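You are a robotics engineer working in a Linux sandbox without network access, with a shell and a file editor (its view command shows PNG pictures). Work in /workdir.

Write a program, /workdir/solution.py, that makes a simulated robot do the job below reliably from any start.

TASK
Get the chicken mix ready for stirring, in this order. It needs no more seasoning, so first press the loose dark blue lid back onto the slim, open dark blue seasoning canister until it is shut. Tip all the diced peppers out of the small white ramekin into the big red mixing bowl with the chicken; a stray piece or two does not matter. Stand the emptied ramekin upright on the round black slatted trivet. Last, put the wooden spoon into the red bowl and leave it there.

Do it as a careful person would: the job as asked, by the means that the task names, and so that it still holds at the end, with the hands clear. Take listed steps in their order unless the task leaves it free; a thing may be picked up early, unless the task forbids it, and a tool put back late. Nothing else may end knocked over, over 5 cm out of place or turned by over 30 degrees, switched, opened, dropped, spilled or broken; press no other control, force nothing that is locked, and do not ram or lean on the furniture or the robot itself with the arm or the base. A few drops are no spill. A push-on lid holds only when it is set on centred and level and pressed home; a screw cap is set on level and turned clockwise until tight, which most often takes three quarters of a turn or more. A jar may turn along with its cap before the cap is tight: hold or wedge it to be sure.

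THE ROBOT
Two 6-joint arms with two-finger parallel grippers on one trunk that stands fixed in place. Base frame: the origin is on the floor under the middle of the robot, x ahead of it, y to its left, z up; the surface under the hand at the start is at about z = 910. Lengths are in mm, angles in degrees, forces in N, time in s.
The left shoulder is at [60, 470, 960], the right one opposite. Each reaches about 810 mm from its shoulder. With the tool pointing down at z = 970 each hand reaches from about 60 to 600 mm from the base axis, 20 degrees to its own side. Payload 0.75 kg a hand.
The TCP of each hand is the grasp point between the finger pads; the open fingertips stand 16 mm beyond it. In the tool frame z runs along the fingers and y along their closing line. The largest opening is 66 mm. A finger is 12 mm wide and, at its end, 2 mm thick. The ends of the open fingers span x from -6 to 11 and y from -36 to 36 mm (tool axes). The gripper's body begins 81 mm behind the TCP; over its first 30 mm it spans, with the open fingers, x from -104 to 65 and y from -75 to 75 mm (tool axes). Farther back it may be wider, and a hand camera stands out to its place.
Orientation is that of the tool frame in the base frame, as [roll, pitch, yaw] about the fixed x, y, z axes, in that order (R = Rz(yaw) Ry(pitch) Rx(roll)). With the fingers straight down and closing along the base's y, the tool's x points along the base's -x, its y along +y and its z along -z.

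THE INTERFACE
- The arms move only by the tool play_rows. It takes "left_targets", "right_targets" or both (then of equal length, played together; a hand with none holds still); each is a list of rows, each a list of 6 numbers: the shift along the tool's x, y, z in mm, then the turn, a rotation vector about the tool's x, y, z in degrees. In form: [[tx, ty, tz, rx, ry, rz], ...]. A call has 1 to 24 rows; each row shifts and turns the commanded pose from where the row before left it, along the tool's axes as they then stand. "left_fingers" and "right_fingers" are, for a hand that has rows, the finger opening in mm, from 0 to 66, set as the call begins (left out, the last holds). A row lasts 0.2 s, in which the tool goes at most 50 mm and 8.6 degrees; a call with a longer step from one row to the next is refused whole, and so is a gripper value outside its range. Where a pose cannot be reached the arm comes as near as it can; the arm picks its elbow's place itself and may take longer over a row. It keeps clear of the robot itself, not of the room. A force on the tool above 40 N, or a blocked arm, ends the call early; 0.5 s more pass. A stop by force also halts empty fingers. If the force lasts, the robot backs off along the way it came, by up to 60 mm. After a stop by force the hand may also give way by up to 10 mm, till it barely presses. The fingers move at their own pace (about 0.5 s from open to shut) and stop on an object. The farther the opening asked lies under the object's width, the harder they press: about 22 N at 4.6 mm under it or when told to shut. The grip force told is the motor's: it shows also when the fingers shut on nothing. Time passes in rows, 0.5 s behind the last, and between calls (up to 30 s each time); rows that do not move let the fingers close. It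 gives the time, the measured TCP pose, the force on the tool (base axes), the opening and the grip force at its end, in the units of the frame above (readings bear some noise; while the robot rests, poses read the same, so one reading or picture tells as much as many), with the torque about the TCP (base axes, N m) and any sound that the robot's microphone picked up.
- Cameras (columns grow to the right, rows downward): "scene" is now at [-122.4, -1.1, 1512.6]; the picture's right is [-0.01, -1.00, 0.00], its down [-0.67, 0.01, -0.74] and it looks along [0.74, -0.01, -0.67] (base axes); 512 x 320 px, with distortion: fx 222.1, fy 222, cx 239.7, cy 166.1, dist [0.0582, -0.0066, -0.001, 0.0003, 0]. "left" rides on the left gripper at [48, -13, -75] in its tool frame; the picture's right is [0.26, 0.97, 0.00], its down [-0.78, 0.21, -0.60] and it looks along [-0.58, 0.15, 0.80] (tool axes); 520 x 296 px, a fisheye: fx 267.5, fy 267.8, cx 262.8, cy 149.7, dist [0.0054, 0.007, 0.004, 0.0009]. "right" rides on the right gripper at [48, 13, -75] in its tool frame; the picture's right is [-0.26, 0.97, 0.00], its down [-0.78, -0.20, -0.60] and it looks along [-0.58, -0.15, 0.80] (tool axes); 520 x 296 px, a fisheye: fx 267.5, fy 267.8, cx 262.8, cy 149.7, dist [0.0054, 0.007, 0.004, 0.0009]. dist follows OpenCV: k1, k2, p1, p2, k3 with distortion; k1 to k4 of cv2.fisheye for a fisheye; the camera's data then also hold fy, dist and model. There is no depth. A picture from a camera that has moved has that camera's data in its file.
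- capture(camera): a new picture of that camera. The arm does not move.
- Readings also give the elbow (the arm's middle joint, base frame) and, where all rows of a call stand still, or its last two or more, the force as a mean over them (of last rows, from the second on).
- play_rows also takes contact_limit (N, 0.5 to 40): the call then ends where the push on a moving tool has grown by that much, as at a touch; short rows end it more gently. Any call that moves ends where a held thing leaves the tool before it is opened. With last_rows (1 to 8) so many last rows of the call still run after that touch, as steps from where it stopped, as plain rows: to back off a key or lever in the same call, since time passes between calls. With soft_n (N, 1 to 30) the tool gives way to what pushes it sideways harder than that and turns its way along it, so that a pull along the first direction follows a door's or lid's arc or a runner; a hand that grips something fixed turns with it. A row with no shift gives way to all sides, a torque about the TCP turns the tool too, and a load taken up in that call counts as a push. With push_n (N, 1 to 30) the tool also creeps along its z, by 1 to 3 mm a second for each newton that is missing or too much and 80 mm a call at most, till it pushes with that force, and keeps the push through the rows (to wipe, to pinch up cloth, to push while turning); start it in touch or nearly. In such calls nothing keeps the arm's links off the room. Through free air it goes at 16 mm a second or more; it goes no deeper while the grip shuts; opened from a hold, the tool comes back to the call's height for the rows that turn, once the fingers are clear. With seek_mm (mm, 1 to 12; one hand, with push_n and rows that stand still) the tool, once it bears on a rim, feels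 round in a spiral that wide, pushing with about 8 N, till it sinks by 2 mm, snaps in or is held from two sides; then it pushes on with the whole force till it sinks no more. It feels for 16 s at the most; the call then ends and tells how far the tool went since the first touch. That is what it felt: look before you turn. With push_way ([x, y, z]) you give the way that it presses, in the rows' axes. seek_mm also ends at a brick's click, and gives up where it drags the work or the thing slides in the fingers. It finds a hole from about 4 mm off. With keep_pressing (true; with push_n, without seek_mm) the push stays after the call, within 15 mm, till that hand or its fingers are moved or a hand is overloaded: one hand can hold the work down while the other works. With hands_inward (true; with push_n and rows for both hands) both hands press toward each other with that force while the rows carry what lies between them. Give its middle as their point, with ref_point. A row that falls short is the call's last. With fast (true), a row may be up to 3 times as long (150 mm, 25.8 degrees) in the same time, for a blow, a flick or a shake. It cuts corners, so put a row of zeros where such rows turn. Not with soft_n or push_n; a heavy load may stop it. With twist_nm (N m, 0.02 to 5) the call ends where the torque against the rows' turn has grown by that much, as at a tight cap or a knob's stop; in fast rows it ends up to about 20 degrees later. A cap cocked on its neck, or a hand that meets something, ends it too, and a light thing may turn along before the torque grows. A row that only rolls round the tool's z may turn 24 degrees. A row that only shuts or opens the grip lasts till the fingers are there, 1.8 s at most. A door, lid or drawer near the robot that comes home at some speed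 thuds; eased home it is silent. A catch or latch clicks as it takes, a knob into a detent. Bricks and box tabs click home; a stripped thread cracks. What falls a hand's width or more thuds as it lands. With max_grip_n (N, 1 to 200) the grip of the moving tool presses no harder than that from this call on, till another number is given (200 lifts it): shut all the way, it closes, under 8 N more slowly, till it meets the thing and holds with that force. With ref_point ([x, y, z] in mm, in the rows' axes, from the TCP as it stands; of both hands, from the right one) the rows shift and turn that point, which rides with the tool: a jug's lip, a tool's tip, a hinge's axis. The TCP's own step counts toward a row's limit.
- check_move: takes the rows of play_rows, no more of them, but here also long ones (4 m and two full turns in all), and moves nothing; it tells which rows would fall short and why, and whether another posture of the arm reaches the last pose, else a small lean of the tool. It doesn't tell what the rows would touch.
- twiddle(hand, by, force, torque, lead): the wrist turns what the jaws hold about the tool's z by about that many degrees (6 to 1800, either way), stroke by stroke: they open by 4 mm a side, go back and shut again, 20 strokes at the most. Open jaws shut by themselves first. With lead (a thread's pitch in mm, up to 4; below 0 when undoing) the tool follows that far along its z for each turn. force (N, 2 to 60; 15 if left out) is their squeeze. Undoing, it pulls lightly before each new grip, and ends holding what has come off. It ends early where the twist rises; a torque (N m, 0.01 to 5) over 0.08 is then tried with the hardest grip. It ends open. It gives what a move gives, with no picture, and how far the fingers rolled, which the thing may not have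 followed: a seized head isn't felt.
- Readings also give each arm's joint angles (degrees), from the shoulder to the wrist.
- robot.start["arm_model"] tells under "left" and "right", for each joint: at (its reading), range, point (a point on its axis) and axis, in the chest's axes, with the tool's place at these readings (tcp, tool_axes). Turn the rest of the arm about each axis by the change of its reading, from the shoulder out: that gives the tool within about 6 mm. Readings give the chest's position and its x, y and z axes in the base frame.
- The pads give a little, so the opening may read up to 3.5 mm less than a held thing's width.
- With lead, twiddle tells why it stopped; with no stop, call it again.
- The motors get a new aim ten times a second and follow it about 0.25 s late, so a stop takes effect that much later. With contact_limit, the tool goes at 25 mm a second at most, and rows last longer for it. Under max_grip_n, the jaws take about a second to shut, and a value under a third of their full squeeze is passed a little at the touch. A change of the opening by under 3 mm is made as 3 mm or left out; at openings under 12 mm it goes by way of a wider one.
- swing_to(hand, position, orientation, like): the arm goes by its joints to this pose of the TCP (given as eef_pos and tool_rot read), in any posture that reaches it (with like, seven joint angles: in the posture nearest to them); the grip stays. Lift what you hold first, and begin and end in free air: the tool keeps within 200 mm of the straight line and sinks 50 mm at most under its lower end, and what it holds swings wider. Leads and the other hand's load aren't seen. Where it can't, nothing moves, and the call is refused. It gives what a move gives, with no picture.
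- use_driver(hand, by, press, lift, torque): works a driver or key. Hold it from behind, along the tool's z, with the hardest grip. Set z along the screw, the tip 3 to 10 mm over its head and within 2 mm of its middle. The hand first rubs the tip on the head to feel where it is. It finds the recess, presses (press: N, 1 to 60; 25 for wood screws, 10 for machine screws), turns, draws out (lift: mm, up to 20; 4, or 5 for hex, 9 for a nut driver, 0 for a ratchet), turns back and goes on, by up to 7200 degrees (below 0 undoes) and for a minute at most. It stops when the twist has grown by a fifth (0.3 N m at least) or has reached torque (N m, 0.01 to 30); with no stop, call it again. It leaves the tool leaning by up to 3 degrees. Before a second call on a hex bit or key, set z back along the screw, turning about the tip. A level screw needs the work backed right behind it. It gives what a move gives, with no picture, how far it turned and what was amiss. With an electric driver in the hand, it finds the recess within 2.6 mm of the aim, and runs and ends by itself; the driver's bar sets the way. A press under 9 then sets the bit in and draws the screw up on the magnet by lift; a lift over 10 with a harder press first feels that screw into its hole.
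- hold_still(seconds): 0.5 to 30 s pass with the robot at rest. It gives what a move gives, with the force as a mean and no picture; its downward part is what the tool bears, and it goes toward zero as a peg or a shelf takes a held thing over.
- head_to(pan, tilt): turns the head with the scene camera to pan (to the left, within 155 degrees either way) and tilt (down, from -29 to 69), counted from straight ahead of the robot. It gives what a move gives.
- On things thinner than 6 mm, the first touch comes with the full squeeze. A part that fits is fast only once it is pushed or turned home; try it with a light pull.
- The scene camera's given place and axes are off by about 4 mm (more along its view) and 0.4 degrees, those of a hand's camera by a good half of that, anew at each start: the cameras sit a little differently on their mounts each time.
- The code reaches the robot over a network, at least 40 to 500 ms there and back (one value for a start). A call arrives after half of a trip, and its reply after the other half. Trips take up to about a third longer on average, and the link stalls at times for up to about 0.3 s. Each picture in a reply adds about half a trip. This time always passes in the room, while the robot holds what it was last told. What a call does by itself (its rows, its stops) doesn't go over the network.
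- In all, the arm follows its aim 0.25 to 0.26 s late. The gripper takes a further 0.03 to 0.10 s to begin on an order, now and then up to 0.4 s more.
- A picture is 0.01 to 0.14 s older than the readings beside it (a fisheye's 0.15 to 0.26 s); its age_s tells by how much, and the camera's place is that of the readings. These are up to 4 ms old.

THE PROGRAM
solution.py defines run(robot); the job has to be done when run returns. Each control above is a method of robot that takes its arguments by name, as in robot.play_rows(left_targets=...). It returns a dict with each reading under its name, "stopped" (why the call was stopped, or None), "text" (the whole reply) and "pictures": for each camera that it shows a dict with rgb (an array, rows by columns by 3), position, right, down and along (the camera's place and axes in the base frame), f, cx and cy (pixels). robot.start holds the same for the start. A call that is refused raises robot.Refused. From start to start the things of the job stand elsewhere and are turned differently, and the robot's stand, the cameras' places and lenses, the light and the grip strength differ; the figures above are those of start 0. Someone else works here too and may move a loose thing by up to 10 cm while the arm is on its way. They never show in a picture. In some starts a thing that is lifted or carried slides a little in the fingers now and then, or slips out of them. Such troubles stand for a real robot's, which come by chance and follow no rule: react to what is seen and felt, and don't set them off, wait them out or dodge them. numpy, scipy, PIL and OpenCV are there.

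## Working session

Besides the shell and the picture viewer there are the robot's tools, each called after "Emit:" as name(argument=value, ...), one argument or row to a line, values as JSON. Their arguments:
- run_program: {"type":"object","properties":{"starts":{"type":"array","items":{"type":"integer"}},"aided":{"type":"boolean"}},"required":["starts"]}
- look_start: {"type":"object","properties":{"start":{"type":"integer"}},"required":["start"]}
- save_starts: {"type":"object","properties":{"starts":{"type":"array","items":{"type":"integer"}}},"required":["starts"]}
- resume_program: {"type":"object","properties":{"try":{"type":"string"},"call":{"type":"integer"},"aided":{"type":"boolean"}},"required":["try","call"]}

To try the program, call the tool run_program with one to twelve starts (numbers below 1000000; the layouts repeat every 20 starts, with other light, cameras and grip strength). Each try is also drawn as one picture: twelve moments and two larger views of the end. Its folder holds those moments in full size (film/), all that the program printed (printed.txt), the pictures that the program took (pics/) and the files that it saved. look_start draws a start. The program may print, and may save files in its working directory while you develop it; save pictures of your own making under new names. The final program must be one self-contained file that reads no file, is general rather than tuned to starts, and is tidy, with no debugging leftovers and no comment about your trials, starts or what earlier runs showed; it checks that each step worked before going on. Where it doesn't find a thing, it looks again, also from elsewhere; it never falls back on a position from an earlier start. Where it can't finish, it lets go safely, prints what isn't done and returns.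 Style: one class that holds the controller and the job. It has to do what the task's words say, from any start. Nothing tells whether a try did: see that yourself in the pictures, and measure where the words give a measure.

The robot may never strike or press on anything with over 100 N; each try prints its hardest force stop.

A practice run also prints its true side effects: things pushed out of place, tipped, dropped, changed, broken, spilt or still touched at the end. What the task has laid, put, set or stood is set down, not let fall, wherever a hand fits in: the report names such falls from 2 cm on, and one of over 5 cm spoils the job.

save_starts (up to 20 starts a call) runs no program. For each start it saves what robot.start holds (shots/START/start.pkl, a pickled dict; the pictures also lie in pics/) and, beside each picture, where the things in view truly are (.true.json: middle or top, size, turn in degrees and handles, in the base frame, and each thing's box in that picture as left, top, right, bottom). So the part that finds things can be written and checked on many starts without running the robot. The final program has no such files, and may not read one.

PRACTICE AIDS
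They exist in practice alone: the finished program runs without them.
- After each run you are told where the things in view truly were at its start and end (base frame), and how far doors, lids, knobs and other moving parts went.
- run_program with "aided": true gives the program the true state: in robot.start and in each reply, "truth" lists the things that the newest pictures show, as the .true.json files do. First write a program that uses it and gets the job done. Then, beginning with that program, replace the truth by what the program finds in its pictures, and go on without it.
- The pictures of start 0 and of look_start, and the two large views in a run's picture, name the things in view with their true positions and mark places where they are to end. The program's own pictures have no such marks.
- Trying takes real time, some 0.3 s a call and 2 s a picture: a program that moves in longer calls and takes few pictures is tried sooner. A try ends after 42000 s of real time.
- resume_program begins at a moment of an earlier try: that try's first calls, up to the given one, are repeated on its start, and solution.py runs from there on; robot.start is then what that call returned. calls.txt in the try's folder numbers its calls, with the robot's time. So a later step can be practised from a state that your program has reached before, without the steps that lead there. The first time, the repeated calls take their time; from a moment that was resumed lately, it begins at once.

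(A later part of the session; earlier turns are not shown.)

```bash
cd /workdir/dev; wc -l p*.py dbg.py e*.py; cat p0_head.py p1_arm.py
```

```text
  102 p0_head.py
  227 p1_arm.py
  211 p2_see.py
  474 p3_job.py
    2 p9_run.py
   11 plot.py
   95 dbg.py
   42 e1.py
   13 e2.py
    6 e3.py
   12 e4.py
    5 e5.py
   18 e6.py
 1218 total
"""Gets the chicken mix ready for stirring: lid on the canister, peppers into the bowl,
ramekin onto the trivet, spoon into the bowl. Lengths are in mm, angles in degrees."""
from itertools import product
from types import SimpleNamespace

import cv2
import numpy as np
from scipy.ndimage import gaussian_filter1d, map_coordinates
from scipy.spatial.transform import Rotation

X, Y, Z = np.eye(3)
WORKTOP = 910.0
STAND = 835.0  # the top of the robot's own stand, in front of the worktop
CLEAR_HEIGHT = 1120.0

# The arm: its reach from shoulder to wrist, and how far each joint stays behind its command,
# by friction and, for each 100 mm of leverage, by the arm's weight and the friction that this adds.
TOOL_LENGTH = 200.0
REACH = 580.0
FRICTION = np.array([0.18, 0.32, 0.40, 0.17, 0.20, 0.15])
SAG = np.array([0.0, 0.25, 0.13, 0.4, 0.3, 0.0])
LOADED_FRICTION = np.array([0.0, 0.16, 0.0, 0.0, 0.0, 0.0])
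STIFFNESS = np.array([0.75, 4.6, 4.0, 0.18, 0.65, 0.18])  # N m for each degree

# The hand, in tool axes: the middle of the fingertips, their corner on the camera's side, and its body.
TIP = np.array([2.6, 0.0, 18.2])
HEEL = np.array([7.3, 0.0, 18.2])
BODY = np.array([(x, y, z) for z in (-81, -111) for x, y in
                 [*product((-28, 28), (-75, -38, 38, 75)), *product((-104, -60, 0, 65), (-28, 28))]]
                + [*product((-35, 35), (-35, 35), (-150, -200)), *product((-20, 30), (-55, 55), (-45,))], float)
FINGERS = np.array([*product((5,), (-38, 38), (15, -15))], float)

# Radius and height of the round things.
SIZE = {"lid": (34.7, 7.0), "canister": (32.6, 110.0), "ramekin": (49.0, 58.0),
        "bowl": (137.5, 112.0), "trivet": (90.0, 18.0)}


def turn(axis, degrees=1.0):
    return Rotation.from_rotvec(np.asarray(axis, float) * degrees, degrees=True).as_matrix()


def turn_between(a, b):
    """The rotation vector, in base axes, that takes orientation a to b."""
    return Rotation.from_matrix(b @ a.T).as_rotvec(degrees=True)


def between(poses, step, swing):
    """The poses after the first, with more put in so that none is farther than a step and a swing from the last."""
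    for (pos, rot), (to_pos, to_rot) in zip(poses, poses[1:]):
        spin = turn_between(rot, to_rot)
        count = int(max(1, np.ceil(np.linalg.norm(to_pos - pos) / step), np.ceil(np.linalg.norm(spin) / swing)))
        for part in np.arange(1, count + 1) / count:
            yield pos + part * (to_pos - pos), turn(spin, part) @ rot


def unit(v):
    return v / (np.linalg.norm(v, axis=-1, keepdims=True) + 1e-12)


def heading_of(v):
    return np.degrees(np.arctan2(v[1], v[0]))


def flat(heading):
    return turn(Z, heading)[:, 0]


def leaning(heading, lean=0.0, roll=0.0):
    """Fingers raised from straight down towards the heading; unrolled, the camera is behind and under them."""
    return turn(Z, heading) @ turn(Y, -lean) @ np.diag([-1.0, 1.0, -1.0]) @ turn(Z, roll)


def circle(radius, height, degrees):
    a = np.radians(degrees)
    return np.stack([radius * np.cos(a), radius * np.sin(a), height + 0 * a], 1)


def rings(height, *radii):
    return np.vstack([circle(r, height, np.arange(11.0 * k, 360, 22.5)) for k, r in enumerate(radii)])


def ramp(value, low, high):
    return np.clip((value - low) / (high - low), 0.0, 1.0)


# How each thing looks: colours that are expected, or not, at points about its foot, and the least score
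# that counts as found. Round things have x towards the camera; the spoon's handle runs from its head along -x.
HANDLE = np.outer(np.linspace(-55, -250, 16), X)
LABEL = np.array([*product((28,), (-16, 0, 16), range(10, 100, 12))], float)
FLANKS = np.array([*product((0,), (-48, -40, 40, 48), range(15, 90, 12))], float)
LOOKS = {
    "lid": (0.6, [("blue", rings(7, 15, 31)), ("not blue", rings(3, 39, 46)), ("not dark", rings(0, 48, 56))]),
    "canister": (0.3, [("wood", rings(110, 15, 29)), ("not wood", rings(110, 37, 43)), ("not blue", rings(110, 44)),
                       ("some blue", LABEL), ("not pale", LABEL), ("not red", LABEL), ("not blue", FLANKS)]),
    "ramekin": (0.2, [("pepper", rings(50, 18, 35)), ("some green", rings(48, 10, 20, 30)), ("not pepper", rings(58, 47, 54))]),
    "bowl": (0.35, [("red", rings(112, 128, 134)), ("not red", rings(112, 142, 152))]),
    "trivet": (0.65, [("dark", rings(18, 30, 60, 85)), ("not dark", rings(14, 98, 108))]),
    "spoon": (0.2, [("wood", rings(15, 8, 19)), ("not wood", rings(15, 48, 58)), ("wood", rings(15, 20) * (1.8, 1, 1)),
                    ("wood", HANDLE + 10 * Z), ("not wood", np.vstack([HANDLE + (0, side, 10) for side in (-14, 14)]))]),
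}


class Cook:
    """Moves the arms, finds the things and does the job. A step that goes wrong raises RuntimeError."""

    def __init__(self, robot):
        self.robot = robot
        self.now = dict(robot.start)
        self.at = {}
        self.arm = {hand: self.read_arm(hand) for hand in ("left", "right")}

    # ---------------------------------------------------------------- the arms

    def read_arm(self, hand):
        """An arm's geometry and state. 'aim' is its commanded pose, 'skew' the tool's true turn from its reading."""
        model = self.robot.start["arm_model"][hand]
        chest = np.array(self.now["chest position"])
        used = [j for j, (low, high) in enumerate(model["range"]) if high > low]
        points = np.array(model["point"])[used] + chest
        return SimpleNamespace(
            used=used, at=np.array(model["at"])[used], limits=np.array(model["range"])[used],
            points=points, axes=unit(np.array(model["axis"])[used]), shoulder=points[1],
            tcp=np.array(model["tcp"]) + chest, tool=Rotation.from_matrix(np.array(model["tool_axes"]).T).as_matrix(),
            home=self.reading(hand), aim=self.reading(hand), skew=np.eye(3), load=None,
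            camera=self.find_camera(hand, self.robot.start["pictures"][hand]))

    def reading(self, hand):
        rot = Rotation.from_euler("xyz", self.now[hand + "_tool_rot"], degrees=True).as_matrix()
        return np.array(self.now[hand + "_eef_pos"], float), rot

    def pose(self, hand):
        pos, rot = self.reading(hand)
        return pos, rot @ self.arm[hand].skew

    def joints(self, hand):
        return np.array(self.now[hand + "_joint angles"], float)[self.arm[hand].used]

    def forward(self, hand, q):
        """The tool's place, axes and Jacobian at these joint angles."""
        arm = self.arm[hand]
        steps = Rotation.from_rotvec(arm.axes * (q - arm.at)[:, None], degrees=True).as_matrix()
        rot, shift, axes, points = np.eye(3), np.zeros(3), [], []
        for step, axis, point in zip(steps, arm.axes, arm.points):
            axes.append(rot @ axis)
            points.append(rot @ point + shift)
            shift = shift + rot @ (point - step @ point)
            rot = rot @ step
        pos, axes = rot @ arm.tcp + shift, np.array(axes)
        return pos, rot @ arm.tool, np.vstack([np.radians(np.cross(axes, pos - points)).T, axes.T])

    def inverse(self, hand, pos, rot, q):
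        """The joint angles for a pose that are reached by going on from q."""
        for _ in range(40):
            p, r, jacobian = self.forward(hand, q)
            miss = np.r_[pos - p, turn_between(r, rot)]
            step = np.linalg.solve(jacobian.T @ jacobian + 1e-4 * np.eye(6), jacobian.T @ miss)
            q = q + step * min(1.0, 15.0 / (np.abs(step).max() + 1e-9))
            if np.abs(step).max() < 2e-3:
                break
        return q

    def postures(self, hand, pos, rot):
        """The joint angles for a pose, with the wrist bent one way and the other."""
        q = self.inverse(hand, pos, rot, np.array([heading_of(self.wrist(hand, pos, rot)), 0, 110, 0, 45, 0.0]))
        both = [q, q * (1, 1, 1, 1, -1, 1) + (0, 0, 0, 180, 0, 180)]
        return sorted(((q + 180) % 360 - 180 for q in both), key=lambda q: -q[4])

    def wrist(self, hand, pos, rot):
        return pos - TOOL_LENGTH * rot[:, 2] - self.arm[hand].shoulder

    def bearing(self, hand, pos):
        return heading_of(pos - self.arm[hand].shoulder)

    def clearance(self, pos, rot):
        """The least gap between the hand and the worktop or the things on it, but for the one the fingers are at."""
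        points = pos + np.vstack([BODY, FINGERS]) @ rot.T
        least = (points[:, 2] - np.where(points[:, 0] > self.edge - 20, WORKTOP, STAND))[:len(BODY)].min()
        held = [arm.load.name for arm in self.arm.values() if arm.load]
        for name in {"canister", "ramekin", "bowl", "trivet"}.intersection(self.at).difference(held):
            radius, height = SIZE[name]
            gaps = np.maximum(np.hypot(*(points - self.at[name]).T[:2]) - radius, points[:, 2] - WORKTOP - height)
            at_work = np.hypot(*(pos - self.at[name])[:2]) < radius + 10
            least = min(least, gaps[:len(BODY) if at_work else None].min())
        return least

    def ways(self, hand, options, start=None):
        """Of the options (cost, choice, poses), those whose poses the arm can take in turn, the best first.

        Yields the choice and the joint angles at its first pose; with 'start' these follow on from those."""
        ranked = []
        for cost, choice, poses in options:
            spans = [np.linalg.norm(self.wrist(hand, *pose)) for pose in poses]
            if 170 < min(spans) and max(spans) < REACH + 20:
                gap = min(self.clearance(*pose) for pose in poses)
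                strain = max(max(spans) - REACH + 10, 0) + max(220 - min(spans), 0) + 2 * max(20 - gap, 0)
                ranked += [(cost + strain, choice, poses)] * int(gap > 3)
        for _, choice, poses in sorted(ranked, key=lambda option: option[0]):
            for q in self.postures(hand, *poses[0]) if start is None else [start]:
                if self.can_follow(hand, q, poses):
                    yield choice, q

    def can_follow(self, hand, q, poses):
        """Whether the joints get through the poses from q, within their limits and with the wrist never straight."""
        low, high = (self.arm[hand].limits + (6, -6)).T
        bent = np.sign(q[4])
        for pose in between([self.forward(hand, q)[:2], *poses], 150.0, 25.0):
            q = self.inverse(hand, *pose, q)
            if not ((low < q).all() and (q < high).all() and q[4] * bent > 15):
                return False
        return True

    def choose(self, hand, options, start=None):
        for way in self.ways(hand, options, start):
            return way
        raise RuntimeError("the %s hand has no way to get there" % hand)

    # ---------------------------------------------------------------- moves

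    def call(self, name, **args):
        try:
            reply = getattr(self.robot, name)(**args)
        except self.robot.Refused as refusal:
            raise RuntimeError("%s was refused: %s" % (name, refusal)) from refusal
        self.now.update(reply)
        return reply

    def play(self, hand, aims, fingers=None, rest=0, **options):
        """Leads the commanded pose through the aims."""
        arm = self.arm[hand]
        path = [arm.aim, *between([arm.aim, *aims], 48.0, 8.4)]
        rows = [np.r_[rot.T @ (to_pos - pos), rot.T @ turn_between(rot, to_rot)].tolist()
                for (pos, rot), (to_pos, to_rot) in zip(path, path[1:])] + [[0.0] * 6] * rest
        if fingers is not None:
            options[hand + "_fingers"] = float(fingers)
        for first in range(0, len(rows), 24):
            stopped = self.call("play_rows", **{hand + "_targets": rows[first:first + 24]}, **options)["stopped"]
            if stopped:
                arm.aim = self.reading(hand)
                raise RuntimeError(stopped)
        arm.aim = path[-1]

    def lag(self, hand, q):
        """How far each joint sags, and how far its command must lead it before it moves."""
        _, rot, jacobian = self.forward(hand, q)
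        lever = (np.degrees(jacobian[2]) - 120 * np.cross(jacobian[3:].T, rot[:, 2])[:, 2]) / 100
        return SAG * lever, FRICTION + LOADED_FRICTION * np.abs(lever)

    def move(self, hand, *poses, step=30.0, swing=6.0, **options):
        """Takes the tool through the poses in straight lines, with commands that make up for the joints' lag."""
        q, aims = self.inverse(hand, *self.reading(hand), self.joints(hand)), []
        for pos, rot in between([self.pose(hand), *poses], step, swing):
            before, q = q, self.inverse(hand, pos, rot @ self.arm[hand].skew.T, q)
            sag, friction = self.lag(hand, q)
            aims.append(self.forward(hand, q + sag + friction * np.clip((q - before) / 0.03, -1, 1))[:2])
        self.play(hand, aims, **options)

    def settle(self, hand, pos, rot, within=0.8, tries=3, **options):
        """Moves to a pose, then nudges the joints that are still off until the tool is that near."""
        self.move(hand, (pos, rot), **options)
        rot = rot @ self.arm[hand].skew.T
        goal = self.inverse(hand, pos, rot, self.joints(hand))
        sag, friction = self.lag(hand, goal)
        lever = np.linalg.norm(self.forward(hand, goal)[2][:3], axis=0) + 0.8
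        last = np.full(6, np.inf)
        for _ in range(tries):
            p, r = self.reading(hand)
            if np.linalg.norm(p - pos) < within and np.linalg.norm(turn_between(r, rot)) < 0.7:
                break
            q = self.inverse(hand, p, r, goal)
            lead = self.inverse(hand, *self.arm[hand].aim, goal) - q - sag
            way = np.sign(goal - q)
            stuck = (np.abs(q - last) < 0.03) & (lead * way > 0)
            push = np.minimum(np.maximum(lead * way, 0.7 * friction) + 0.05 * stuck, friction + 0.6)
            lagging = np.abs(goal - q) * lever > 0.45 * within
            last = q
            self.play(hand, [self.forward(hand, goal + sag + np.where(lagging, way * push, 0.5 * lead))[:2]])

    def press(self, hand, pos, rot, *forces):
        """With the tool touching at this pose, bends the joints so that it pushes straight down with each force in turn."""
        q = self.inverse(hand, pos, rot @ self.arm[hand].skew.T, self.joints(hand))
        sag, friction = self.lag(hand, q)
        bend = -np.degrees(self.forward(hand, q)[2][2]) / 1000 / STIFFNESS
        self.play(hand, [self.forward(hand, q + sag + force * bend + friction * np.clip(50 * bend, -1, 1))[:2] for force in forces])

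    def lower(self, hand, pos, rot, doubt=8.0):
        """Goes down to about this pose until the hand, or what it holds, is borne; then takes the push off."""
        self.move(hand, (pos + (doubt + 4) * Z, rot), step=12)
        self.move(hand, (pos + doubt * Z, rot), step=2)
        pos, free = self.pose(hand)
        for down in np.arange(3.0, 2 * doubt + 6, 3.0):
            self.move(hand, (pos - down * Z, free), step=2)
            if self.pose(hand)[0][2] > pos[2] - down + 3.5:
                break
        self.move(hand, self.pose(hand))

    def grip(self, hand, opening):
        self.play(hand, [], fingers=opening, rest=4)

    def above(self, hand, pos, rot, height=CLEAR_HEIGHT):
        """The pose raised to a height, and drawn in towards the shoulder if the arm is too short for that."""
        pos = np.array([pos[0], pos[1], max(pos[2], height)])
        wrist = self.wrist(hand, pos, rot)
        too_far = np.hypot(*wrist[:2]) - np.sqrt((REACH + 10) ** 2 - wrist[2] ** 2)
        return pos - max(too_far, 0.0) * unit(wrist * (1, 1, 0)), rot

    def rise(self, hand, height=CLEAR_HEIGHT, **options):
        pos, rot = self.pose(hand)
        self.move(hand, *(self.above(hand, pos, rot, z) for z in np.linspace(pos[2], height, 4)[1:]), **options)

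    def travel(self, hand, pos, rot, q, fingers=None):
        """Takes the empty hand over everything to a pose, in the posture of the joint angles q."""
        arm = self.arm[hand]
        if self.pose(hand)[0][2] < CLEAR_HEIGHT - 15:
            self.rise(hand)
        high = self.above(hand, pos, rot @ arm.skew.T)
        like = np.zeros(7)
        like[arm.used] = self.inverse(hand, *high, q)
        angles = Rotation.from_matrix(high[1]).as_euler("xyz", degrees=True)
        stopped = self.call("swing_to", hand=hand, position=high[0].tolist(), orientation=angles.tolist(), like=like.tolist())["stopped"]
        arm.aim = self.reading(hand) if stopped else high
        if stopped:
            raise RuntimeError(stopped)
        self.move(hand, (pos, rot), fingers=fingers)

    def park(self, hand):
        arm = self.arm[hand]
        if np.linalg.norm(self.pose(hand)[0] - arm.home[0]) > 30:
            self.travel(hand, *arm.home, arm.at, fingers=66)
```

```bash
cd /workdir/dev; cat p2_see.py
```

```text
    # ---------------------------------------------------------------- pictures

    @staticmethod
    def axes_of(picture):
        return Rotation.from_matrix(np.array([picture[k] for k in ("right", "down", "along")]).T).as_matrix()

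    @staticmethod
    def view_of(picture, pos, rot):
        """The picture with the worktop's grey made white, and its camera; 'free' marks what may be used."""
        rgb = picture["rgb"].astype(np.float32)
        light = rgb.mean(2)
        grey = np.ptp(rgb, axis=2) <= np.maximum(0.3 * light, 8)
        low, high = np.percentile(light[grey], [60, 92])
        white = np.median(rgb[grey & (light >= low) & (light <= high)], axis=0) + 1e-3
        return SimpleNamespace(
            rgb=rgb / white, pos=pos, rot=rot, focus=np.array([picture["f"], picture["fy"]]),
            centre=np.array([picture["cx"], picture["cy"]]), dist=picture["dist"],
            on_hand=picture["model"] == "fisheye", free=np.ones(light.shape, np.float32), shades={})

    def look(self, camera):
        picture = self.call("capture", camera=camera)["pictures"][camera]
        if camera == "scene":
            return self.view_of(picture, np.array(picture["position"]), self.axes_of(picture))
        pos, rot = self.pose(camera)
        offset, axes = self.arm[camera].camera
        view = self.view_of(picture, pos + rot @ offset, rot @ axes)
        blade = [(9, -1, 17.5), (-2.5, -1, 17.5), (9, 3.5, 17.5), (-28, 5.5, -54), (20, 23, -36), (22, 3, -36), (-15, 26, -60)]
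        knuckle = [(20, 4, -32), (20, 30, -32), (30, 5, -44), (30, 30, -44), (30, 5, -60), (30, 32, -60), (-28, 5.5, -60), (-20, 40, -70)]
        for side, corners in product((-1, 1), (blade, knuckle)):
            corners = (corners + self.now[camera + "_width"] / 2 * Y) * (1, side, 1)
            self.hide(view, pos + corners @ rot.T)
        return view

    def hide(self, view, corners):
        """Leaves out the part of a view that a convex body covers."""
        points = np.concatenate([(corners[:, None] * t + corners * (1 - t)).reshape(-1, 3) for t in (0.25, 0.5)])
        hull = cv2.convexHull(self.project(view, points).round().astype(np.int32))
        cv2.fillConvexPoly(view.free, hull, 0.0)
        cv2.polylines(view.free, [hull], True, 0.0, 4)

    @staticmethod
    def project(view, points):
        x, y, z = np.moveaxis((points - view.pos) @ view.rot, -1, 0)
        if view.on_hand:
            r = np.hypot(x, y) + 1e-9
            angle = np.arctan2(r, z)
            gain = angle * np.polyval([*view.dist[::-1], 1.0], np.minimum(angle, 1.3) ** 2) / r
            x, y = x * gain, y * gain
        else:
            k1, k2, p1, p2, k3 = view.dist
            x, y = np.array([x, y]) / np.maximum(z, 1e-6)
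            r2 = np.minimum(x * x + y * y, 3.0)
            gain = np.polyval([k3, k2, k1, 1.0], r2) + np.clip(2 * p1 * y + 2 * p2 * x, -0.1, 0.1)
            x, y = x * gain + p2 * r2, y * gain + p1 * r2
        return np.stack([x, y], -1) * view.focus + view.centre

    @staticmethod
    def sample(image, pixels, outside="nearest"):
        return map_coordinates(image, [pixels[..., 1], pixels[..., 0]], order=1, mode=outside)

    @staticmethod
    def shade(view, name):
        """How much each pixel is of a colour, from 0 to 1; 'darkness' and 'warmth' are for finding edges."""
        if not view.shades:
            r, g, b = np.moveaxis(cv2.GaussianBlur(view.rgb, (0, 0), 0.6), 2, 0)
            light = (r + g + b) / 3
            view.shades = {"darkness": -light, "warmth": r + g - 2 * b}
            r, g, b = np.array([r, g, b]) / (light + 0.04)
            view.shades.update(
                red=ramp(r - g, 0.3, 0.7) * ramp(g - b, 0.3, 0.1),
                blue=ramp(b - r, 0.08, 0.22) * ramp(light, 0.95, 0.7),
                wood=ramp(r - b, 0.15, 0.36) * ramp(r - g, 0.0, 0.09) * ramp(g - b, 0.04, 0.14),
                green=ramp(g - np.maximum(r, b), 0.03, 0.2) * ramp(g - b, 0.2, 0.4),
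                pepper=ramp(np.maximum(r, g) - b, 0.2, 0.5),
                pale=ramp(light, 0.6, 0.85) * ramp(np.ptp([r, g, b], axis=0), 0.2, 0.1),
                dark=ramp(light, 0.72, 0.5) * ramp(np.ptp([r, g, b], axis=0), 0.4, 0.25))
        return view.shades[name]

    def likeness(self, view, looks, places, yaws):
        """How well each of the places, turned by its yaw from the way to the camera, has the colours of a thing."""
        score = 1.0
        yaws = np.radians(heading_of((view.pos - places).T) + yaws)[:, None]
        cos, sin = np.cos(yaws), np.sin(yaws)
        for words, points in looks:
            x, y, z = points.T
            pixels = self.project(view, places[:, None] + np.stack([cos * x - sin * y, sin * x + cos * y, z + 0 * cos], -1))
            seen = self.sample(view.free, pixels, "constant")
            shade = self.sample(self.shade(view, words.split()[-1]), pixels)
            hidden = np.maximum(0.4 * len(points) - seen.sum(1), 0.0)
            share = (shade * seen).sum(1) / (seen.sum(1) + hidden)
            if words.startswith("not"):
                share = 1 - share
            elif words.startswith("some"):
                share = np.minimum(0.2 + 3 * share + hidden / (0.4 * len(points)), 1.0)
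            score = score * share
        return score

    def spot(self, view, name, near, reach):
        """The place within reach of 'near' that looks most like the thing, or None."""
        least, looks = LOOKS[name]
        steps = np.arange(-reach, reach + 1, 7.0)
        places = near + np.array([*product(steps, steps, (0,))])
        pixels = self.project(view, places + looks[0][1][0, 2] * Z)
        places = places[(np.abs(pixels - view.centre) < 1.2 * view.centre).all(1) & (places[:, 0] > 150)]
        if not len(places):
            return None
        places = places[np.argsort(-self.likeness(view, looks[:2], places, 0.0))[:200]]
        turns = np.arange(0, 360, 3.0) if name == "spoon" else np.zeros(1)
        places, yaws = np.repeat(places, len(turns), 0), np.tile(turns, len(places))
        # A hand's camera is not quite where it is read, so for it the distance is searched as well.
        five = range(-2, 3)
        around = np.array([*product(five, five, five if view.on_hand else (0,), five if name == "spoon" else (0,))])
        for step in (3.0, 1.5, 0.75):
            best = self.likeness(view, looks, places, yaws).argmax()
            places = places[best] + step * (around[:, :3] * (1, 1, 0) + around[:, 2:3] * 0.015 * (places[best] - view.pos))
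            yaws = yaws[best] + 0.4 * step * around[:, 3]
        scores = self.likeness(view, looks, places, yaws)
        top = scores >= 0.98 * scores.max()
        pos = places[top].mean(0)
        found = SimpleNamespace(pos=pos, rot=turn(Z, heading_of(view.pos - pos) + yaws[top].mean()), score=scores.max())
        return found if found.score > least * (0.6 if view.on_hand else 1.0) else None

    def fit(self, view, outline, pos, rot, spread, reaches=(10, 5, 3, 2)):
        """Shifts and turns an outline onto the edges in a view.

        outline(eye) gives (shade, points, tangents) for each edge, across which that shade falls off.
        'spread' tells how far the pose may be off; 'reaches' are the pixels searched in each round."""
        x, spread = np.zeros(6), np.array(spread, float)

        def place(x, points):
            return self.project(view, pos + x[:3] + points @ (turn(x[3:]) @ rot).T)

        for reach in reaches:
            steps = np.arange(-reach - 1, reach + 1.01, 0.25)
            parts = []
            for shade, points, tangents in outline((turn(x[3:]) @ rot).T @ (view.pos - pos - x[:3])):
                at = place(x, points)
                out = unit(place(x, points + 0.3 * tangents) - at) @ [[0, 1], [-1, 0]]
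                lines = at[:, None] + out[:, None] * steps[:, None]
                fall = -4 * gaussian_filter1d(self.sample(self.shade(view, shade), lines), 2.0, order=1, mode="nearest")
                fall *= self.sample(view.free, lines, "constant") > 0.9
                best = (fall * np.exp(-0.5 * (steps / reach) ** 2)).argmax(1)
                for _ in range(3):
                    best = np.clip(best, 1, len(steps) - 2)
                    before, peak, after = (fall[np.arange(len(best)), best + k] for k in (-1, 0, 1))
                    shift = steps[best] + 0.25 * np.clip((after - before) / (2 * (2 * peak - before - after) + 1e-9), -1, 1)
                    best = best + (after > peak) - (before > peak)
                seen = self.sample(view.free, at, "constant") > 0.9
                strong = seen & (peak > 0.015) & (before > 0) & (after > 0)
                parts.append((points, at + out * shift[:, None], out, strong * np.minimum(peak / 0.05, 1.0), seen))
            points, edges, normals, weights, seen = (np.concatenate(part) for part in zip(*parts))
            scale = 0.2 * reach
            for _ in range(6):
                at = place(x, points)
                miss = ((edges - at) * normals).sum(1)
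                slopes = np.stack([((place(x + 0.01 * d, points) - at) * normals).sum(1) / 0.01 for d in np.eye(6)], 1)
                trust = weights / (1 + (miss / scale) ** 2) ** 2 / (1.5 * scale) ** 2
                x += np.linalg.solve(slopes.T @ (slopes * trust[:, None]) + np.diag(spread ** -2),
                                     slopes.T @ (trust * miss) - x / spread ** 2)
        hits = (np.abs(miss) < 0.8) & (weights > 0)
        return SimpleNamespace(pos=pos + x[:3], rot=turn(x[3:]) @ rot, match=hits.sum() / max(seen.sum(), 0.3 * len(seen)))

    @staticmethod
    def arc(shade, radius, height, degrees):
        return shade, circle(radius, height, degrees), circle(1.0, 0.0, degrees + 90)

    @staticmethod
    def line(shade, a, b, count, trim):
        return shade, a + np.outer(np.linspace(trim, 1 - trim, count), b - a), np.tile(unit(b - a), (count, 1))

    def outline(self, name, eye):
        """The edges that a thing shows to an eye, about the middle of its rim (of the spoon: of its head)."""
        around = np.arange(-180, 180, 3.0)
        if name == "spoon":
            side = unit(np.cross(eye, X))
            neck, end = -50 * X, -248 * X
            oval = np.array([41.0, 24.5, 1.0])
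            head = around[np.abs(around) < 160]
            return [("warmth", circle(1, 6, head) * oval, unit(circle(1, 0, head + 90) * oval)),
                    self.line("warmth", neck + 5.3 * side, end + 6.4 * side, 50, 0.01),
                    self.line("warmth", end - 6.4 * side, neck - 5.3 * side, 50, 0.01)]
        if name == "ramekin":
            return [self.arc("darkness", 44.2, 0.0, around)]
        radius = SIZE[name][0]
        facing = np.degrees(np.arccos(min(radius / np.hypot(eye[0], eye[1]), 1.0)))
        near = heading_of(eye) + around[np.abs(around) < facing - 10]
        far = heading_of(eye) + around[np.abs(around) >= facing]
        if name == "canister":
            return [self.arc("warmth", radius, -4.3, near[::2]), self.arc("warmth", radius - 0.2, 0.0, far),
                    self.arc("darkness", radius - 1.8, -0.5, around)]
        # The lid's upper edge is rounded, and a held lid is seen nearly edge on.
        _, points, tangents = self.arc("darkness", radius - 1.5, -1.5, far if eye[2] > 0 else near)
        tangents = tangents if eye[2] > 0 else -tangents
        left, right = circle(radius, 0.0, heading_of(eye) + np.array([-facing, facing]))
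        sides = [self.line("darkness", right - 7 * Z, right - Z, 5, 0.2), self.line("darkness", left - Z, left - 7 * Z, 5, 0.2)]
        return [("darkness", points + 1.5 * unit(np.cross(points - eye, tangents)), tangents),
                self.arc("darkness", radius, -7.0, near)] + sides * int(facing > 50)

    def find_camera(self, hand, picture):
        """Where a hand's camera really sits on the tool, from the fingers in its picture."""
        pos, rot = self.reading(hand)
        view = self.view_of(picture, rot.T @ (picture["position"] - pos), rot.T @ self.axes_of(picture))
        finger = [(14.72, 15.56, -15), (8.18, 2.52, 16.74), (8.18, 0, 16.74), (-1.38, -0.06, 16.59), (-18.08, 4.5, -30)]
        edges = []
        for side in (-1, 1):
            corners = (finger + self.now[hand + "_width"] / 2 * Y) * (1, side, 1)
            for a, b, count, trim in ((0, 1, 16, 0.1), (2, 3, 8, 0.2), (3, 4, 16, 0.08)):
                edges.append(self.line("darkness", *corners[[a, b][::side]], count, trim))
        tool = self.fit(view, lambda eye: edges, np.zeros(3), np.eye(3), [2.5, 2.5, 3, 0.2, 0.2, 0.2], (16, 10, 5, 3, 2))
        return tool.rot.T @ (view.pos - tool.pos), tool.rot.T @ view.rot
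```

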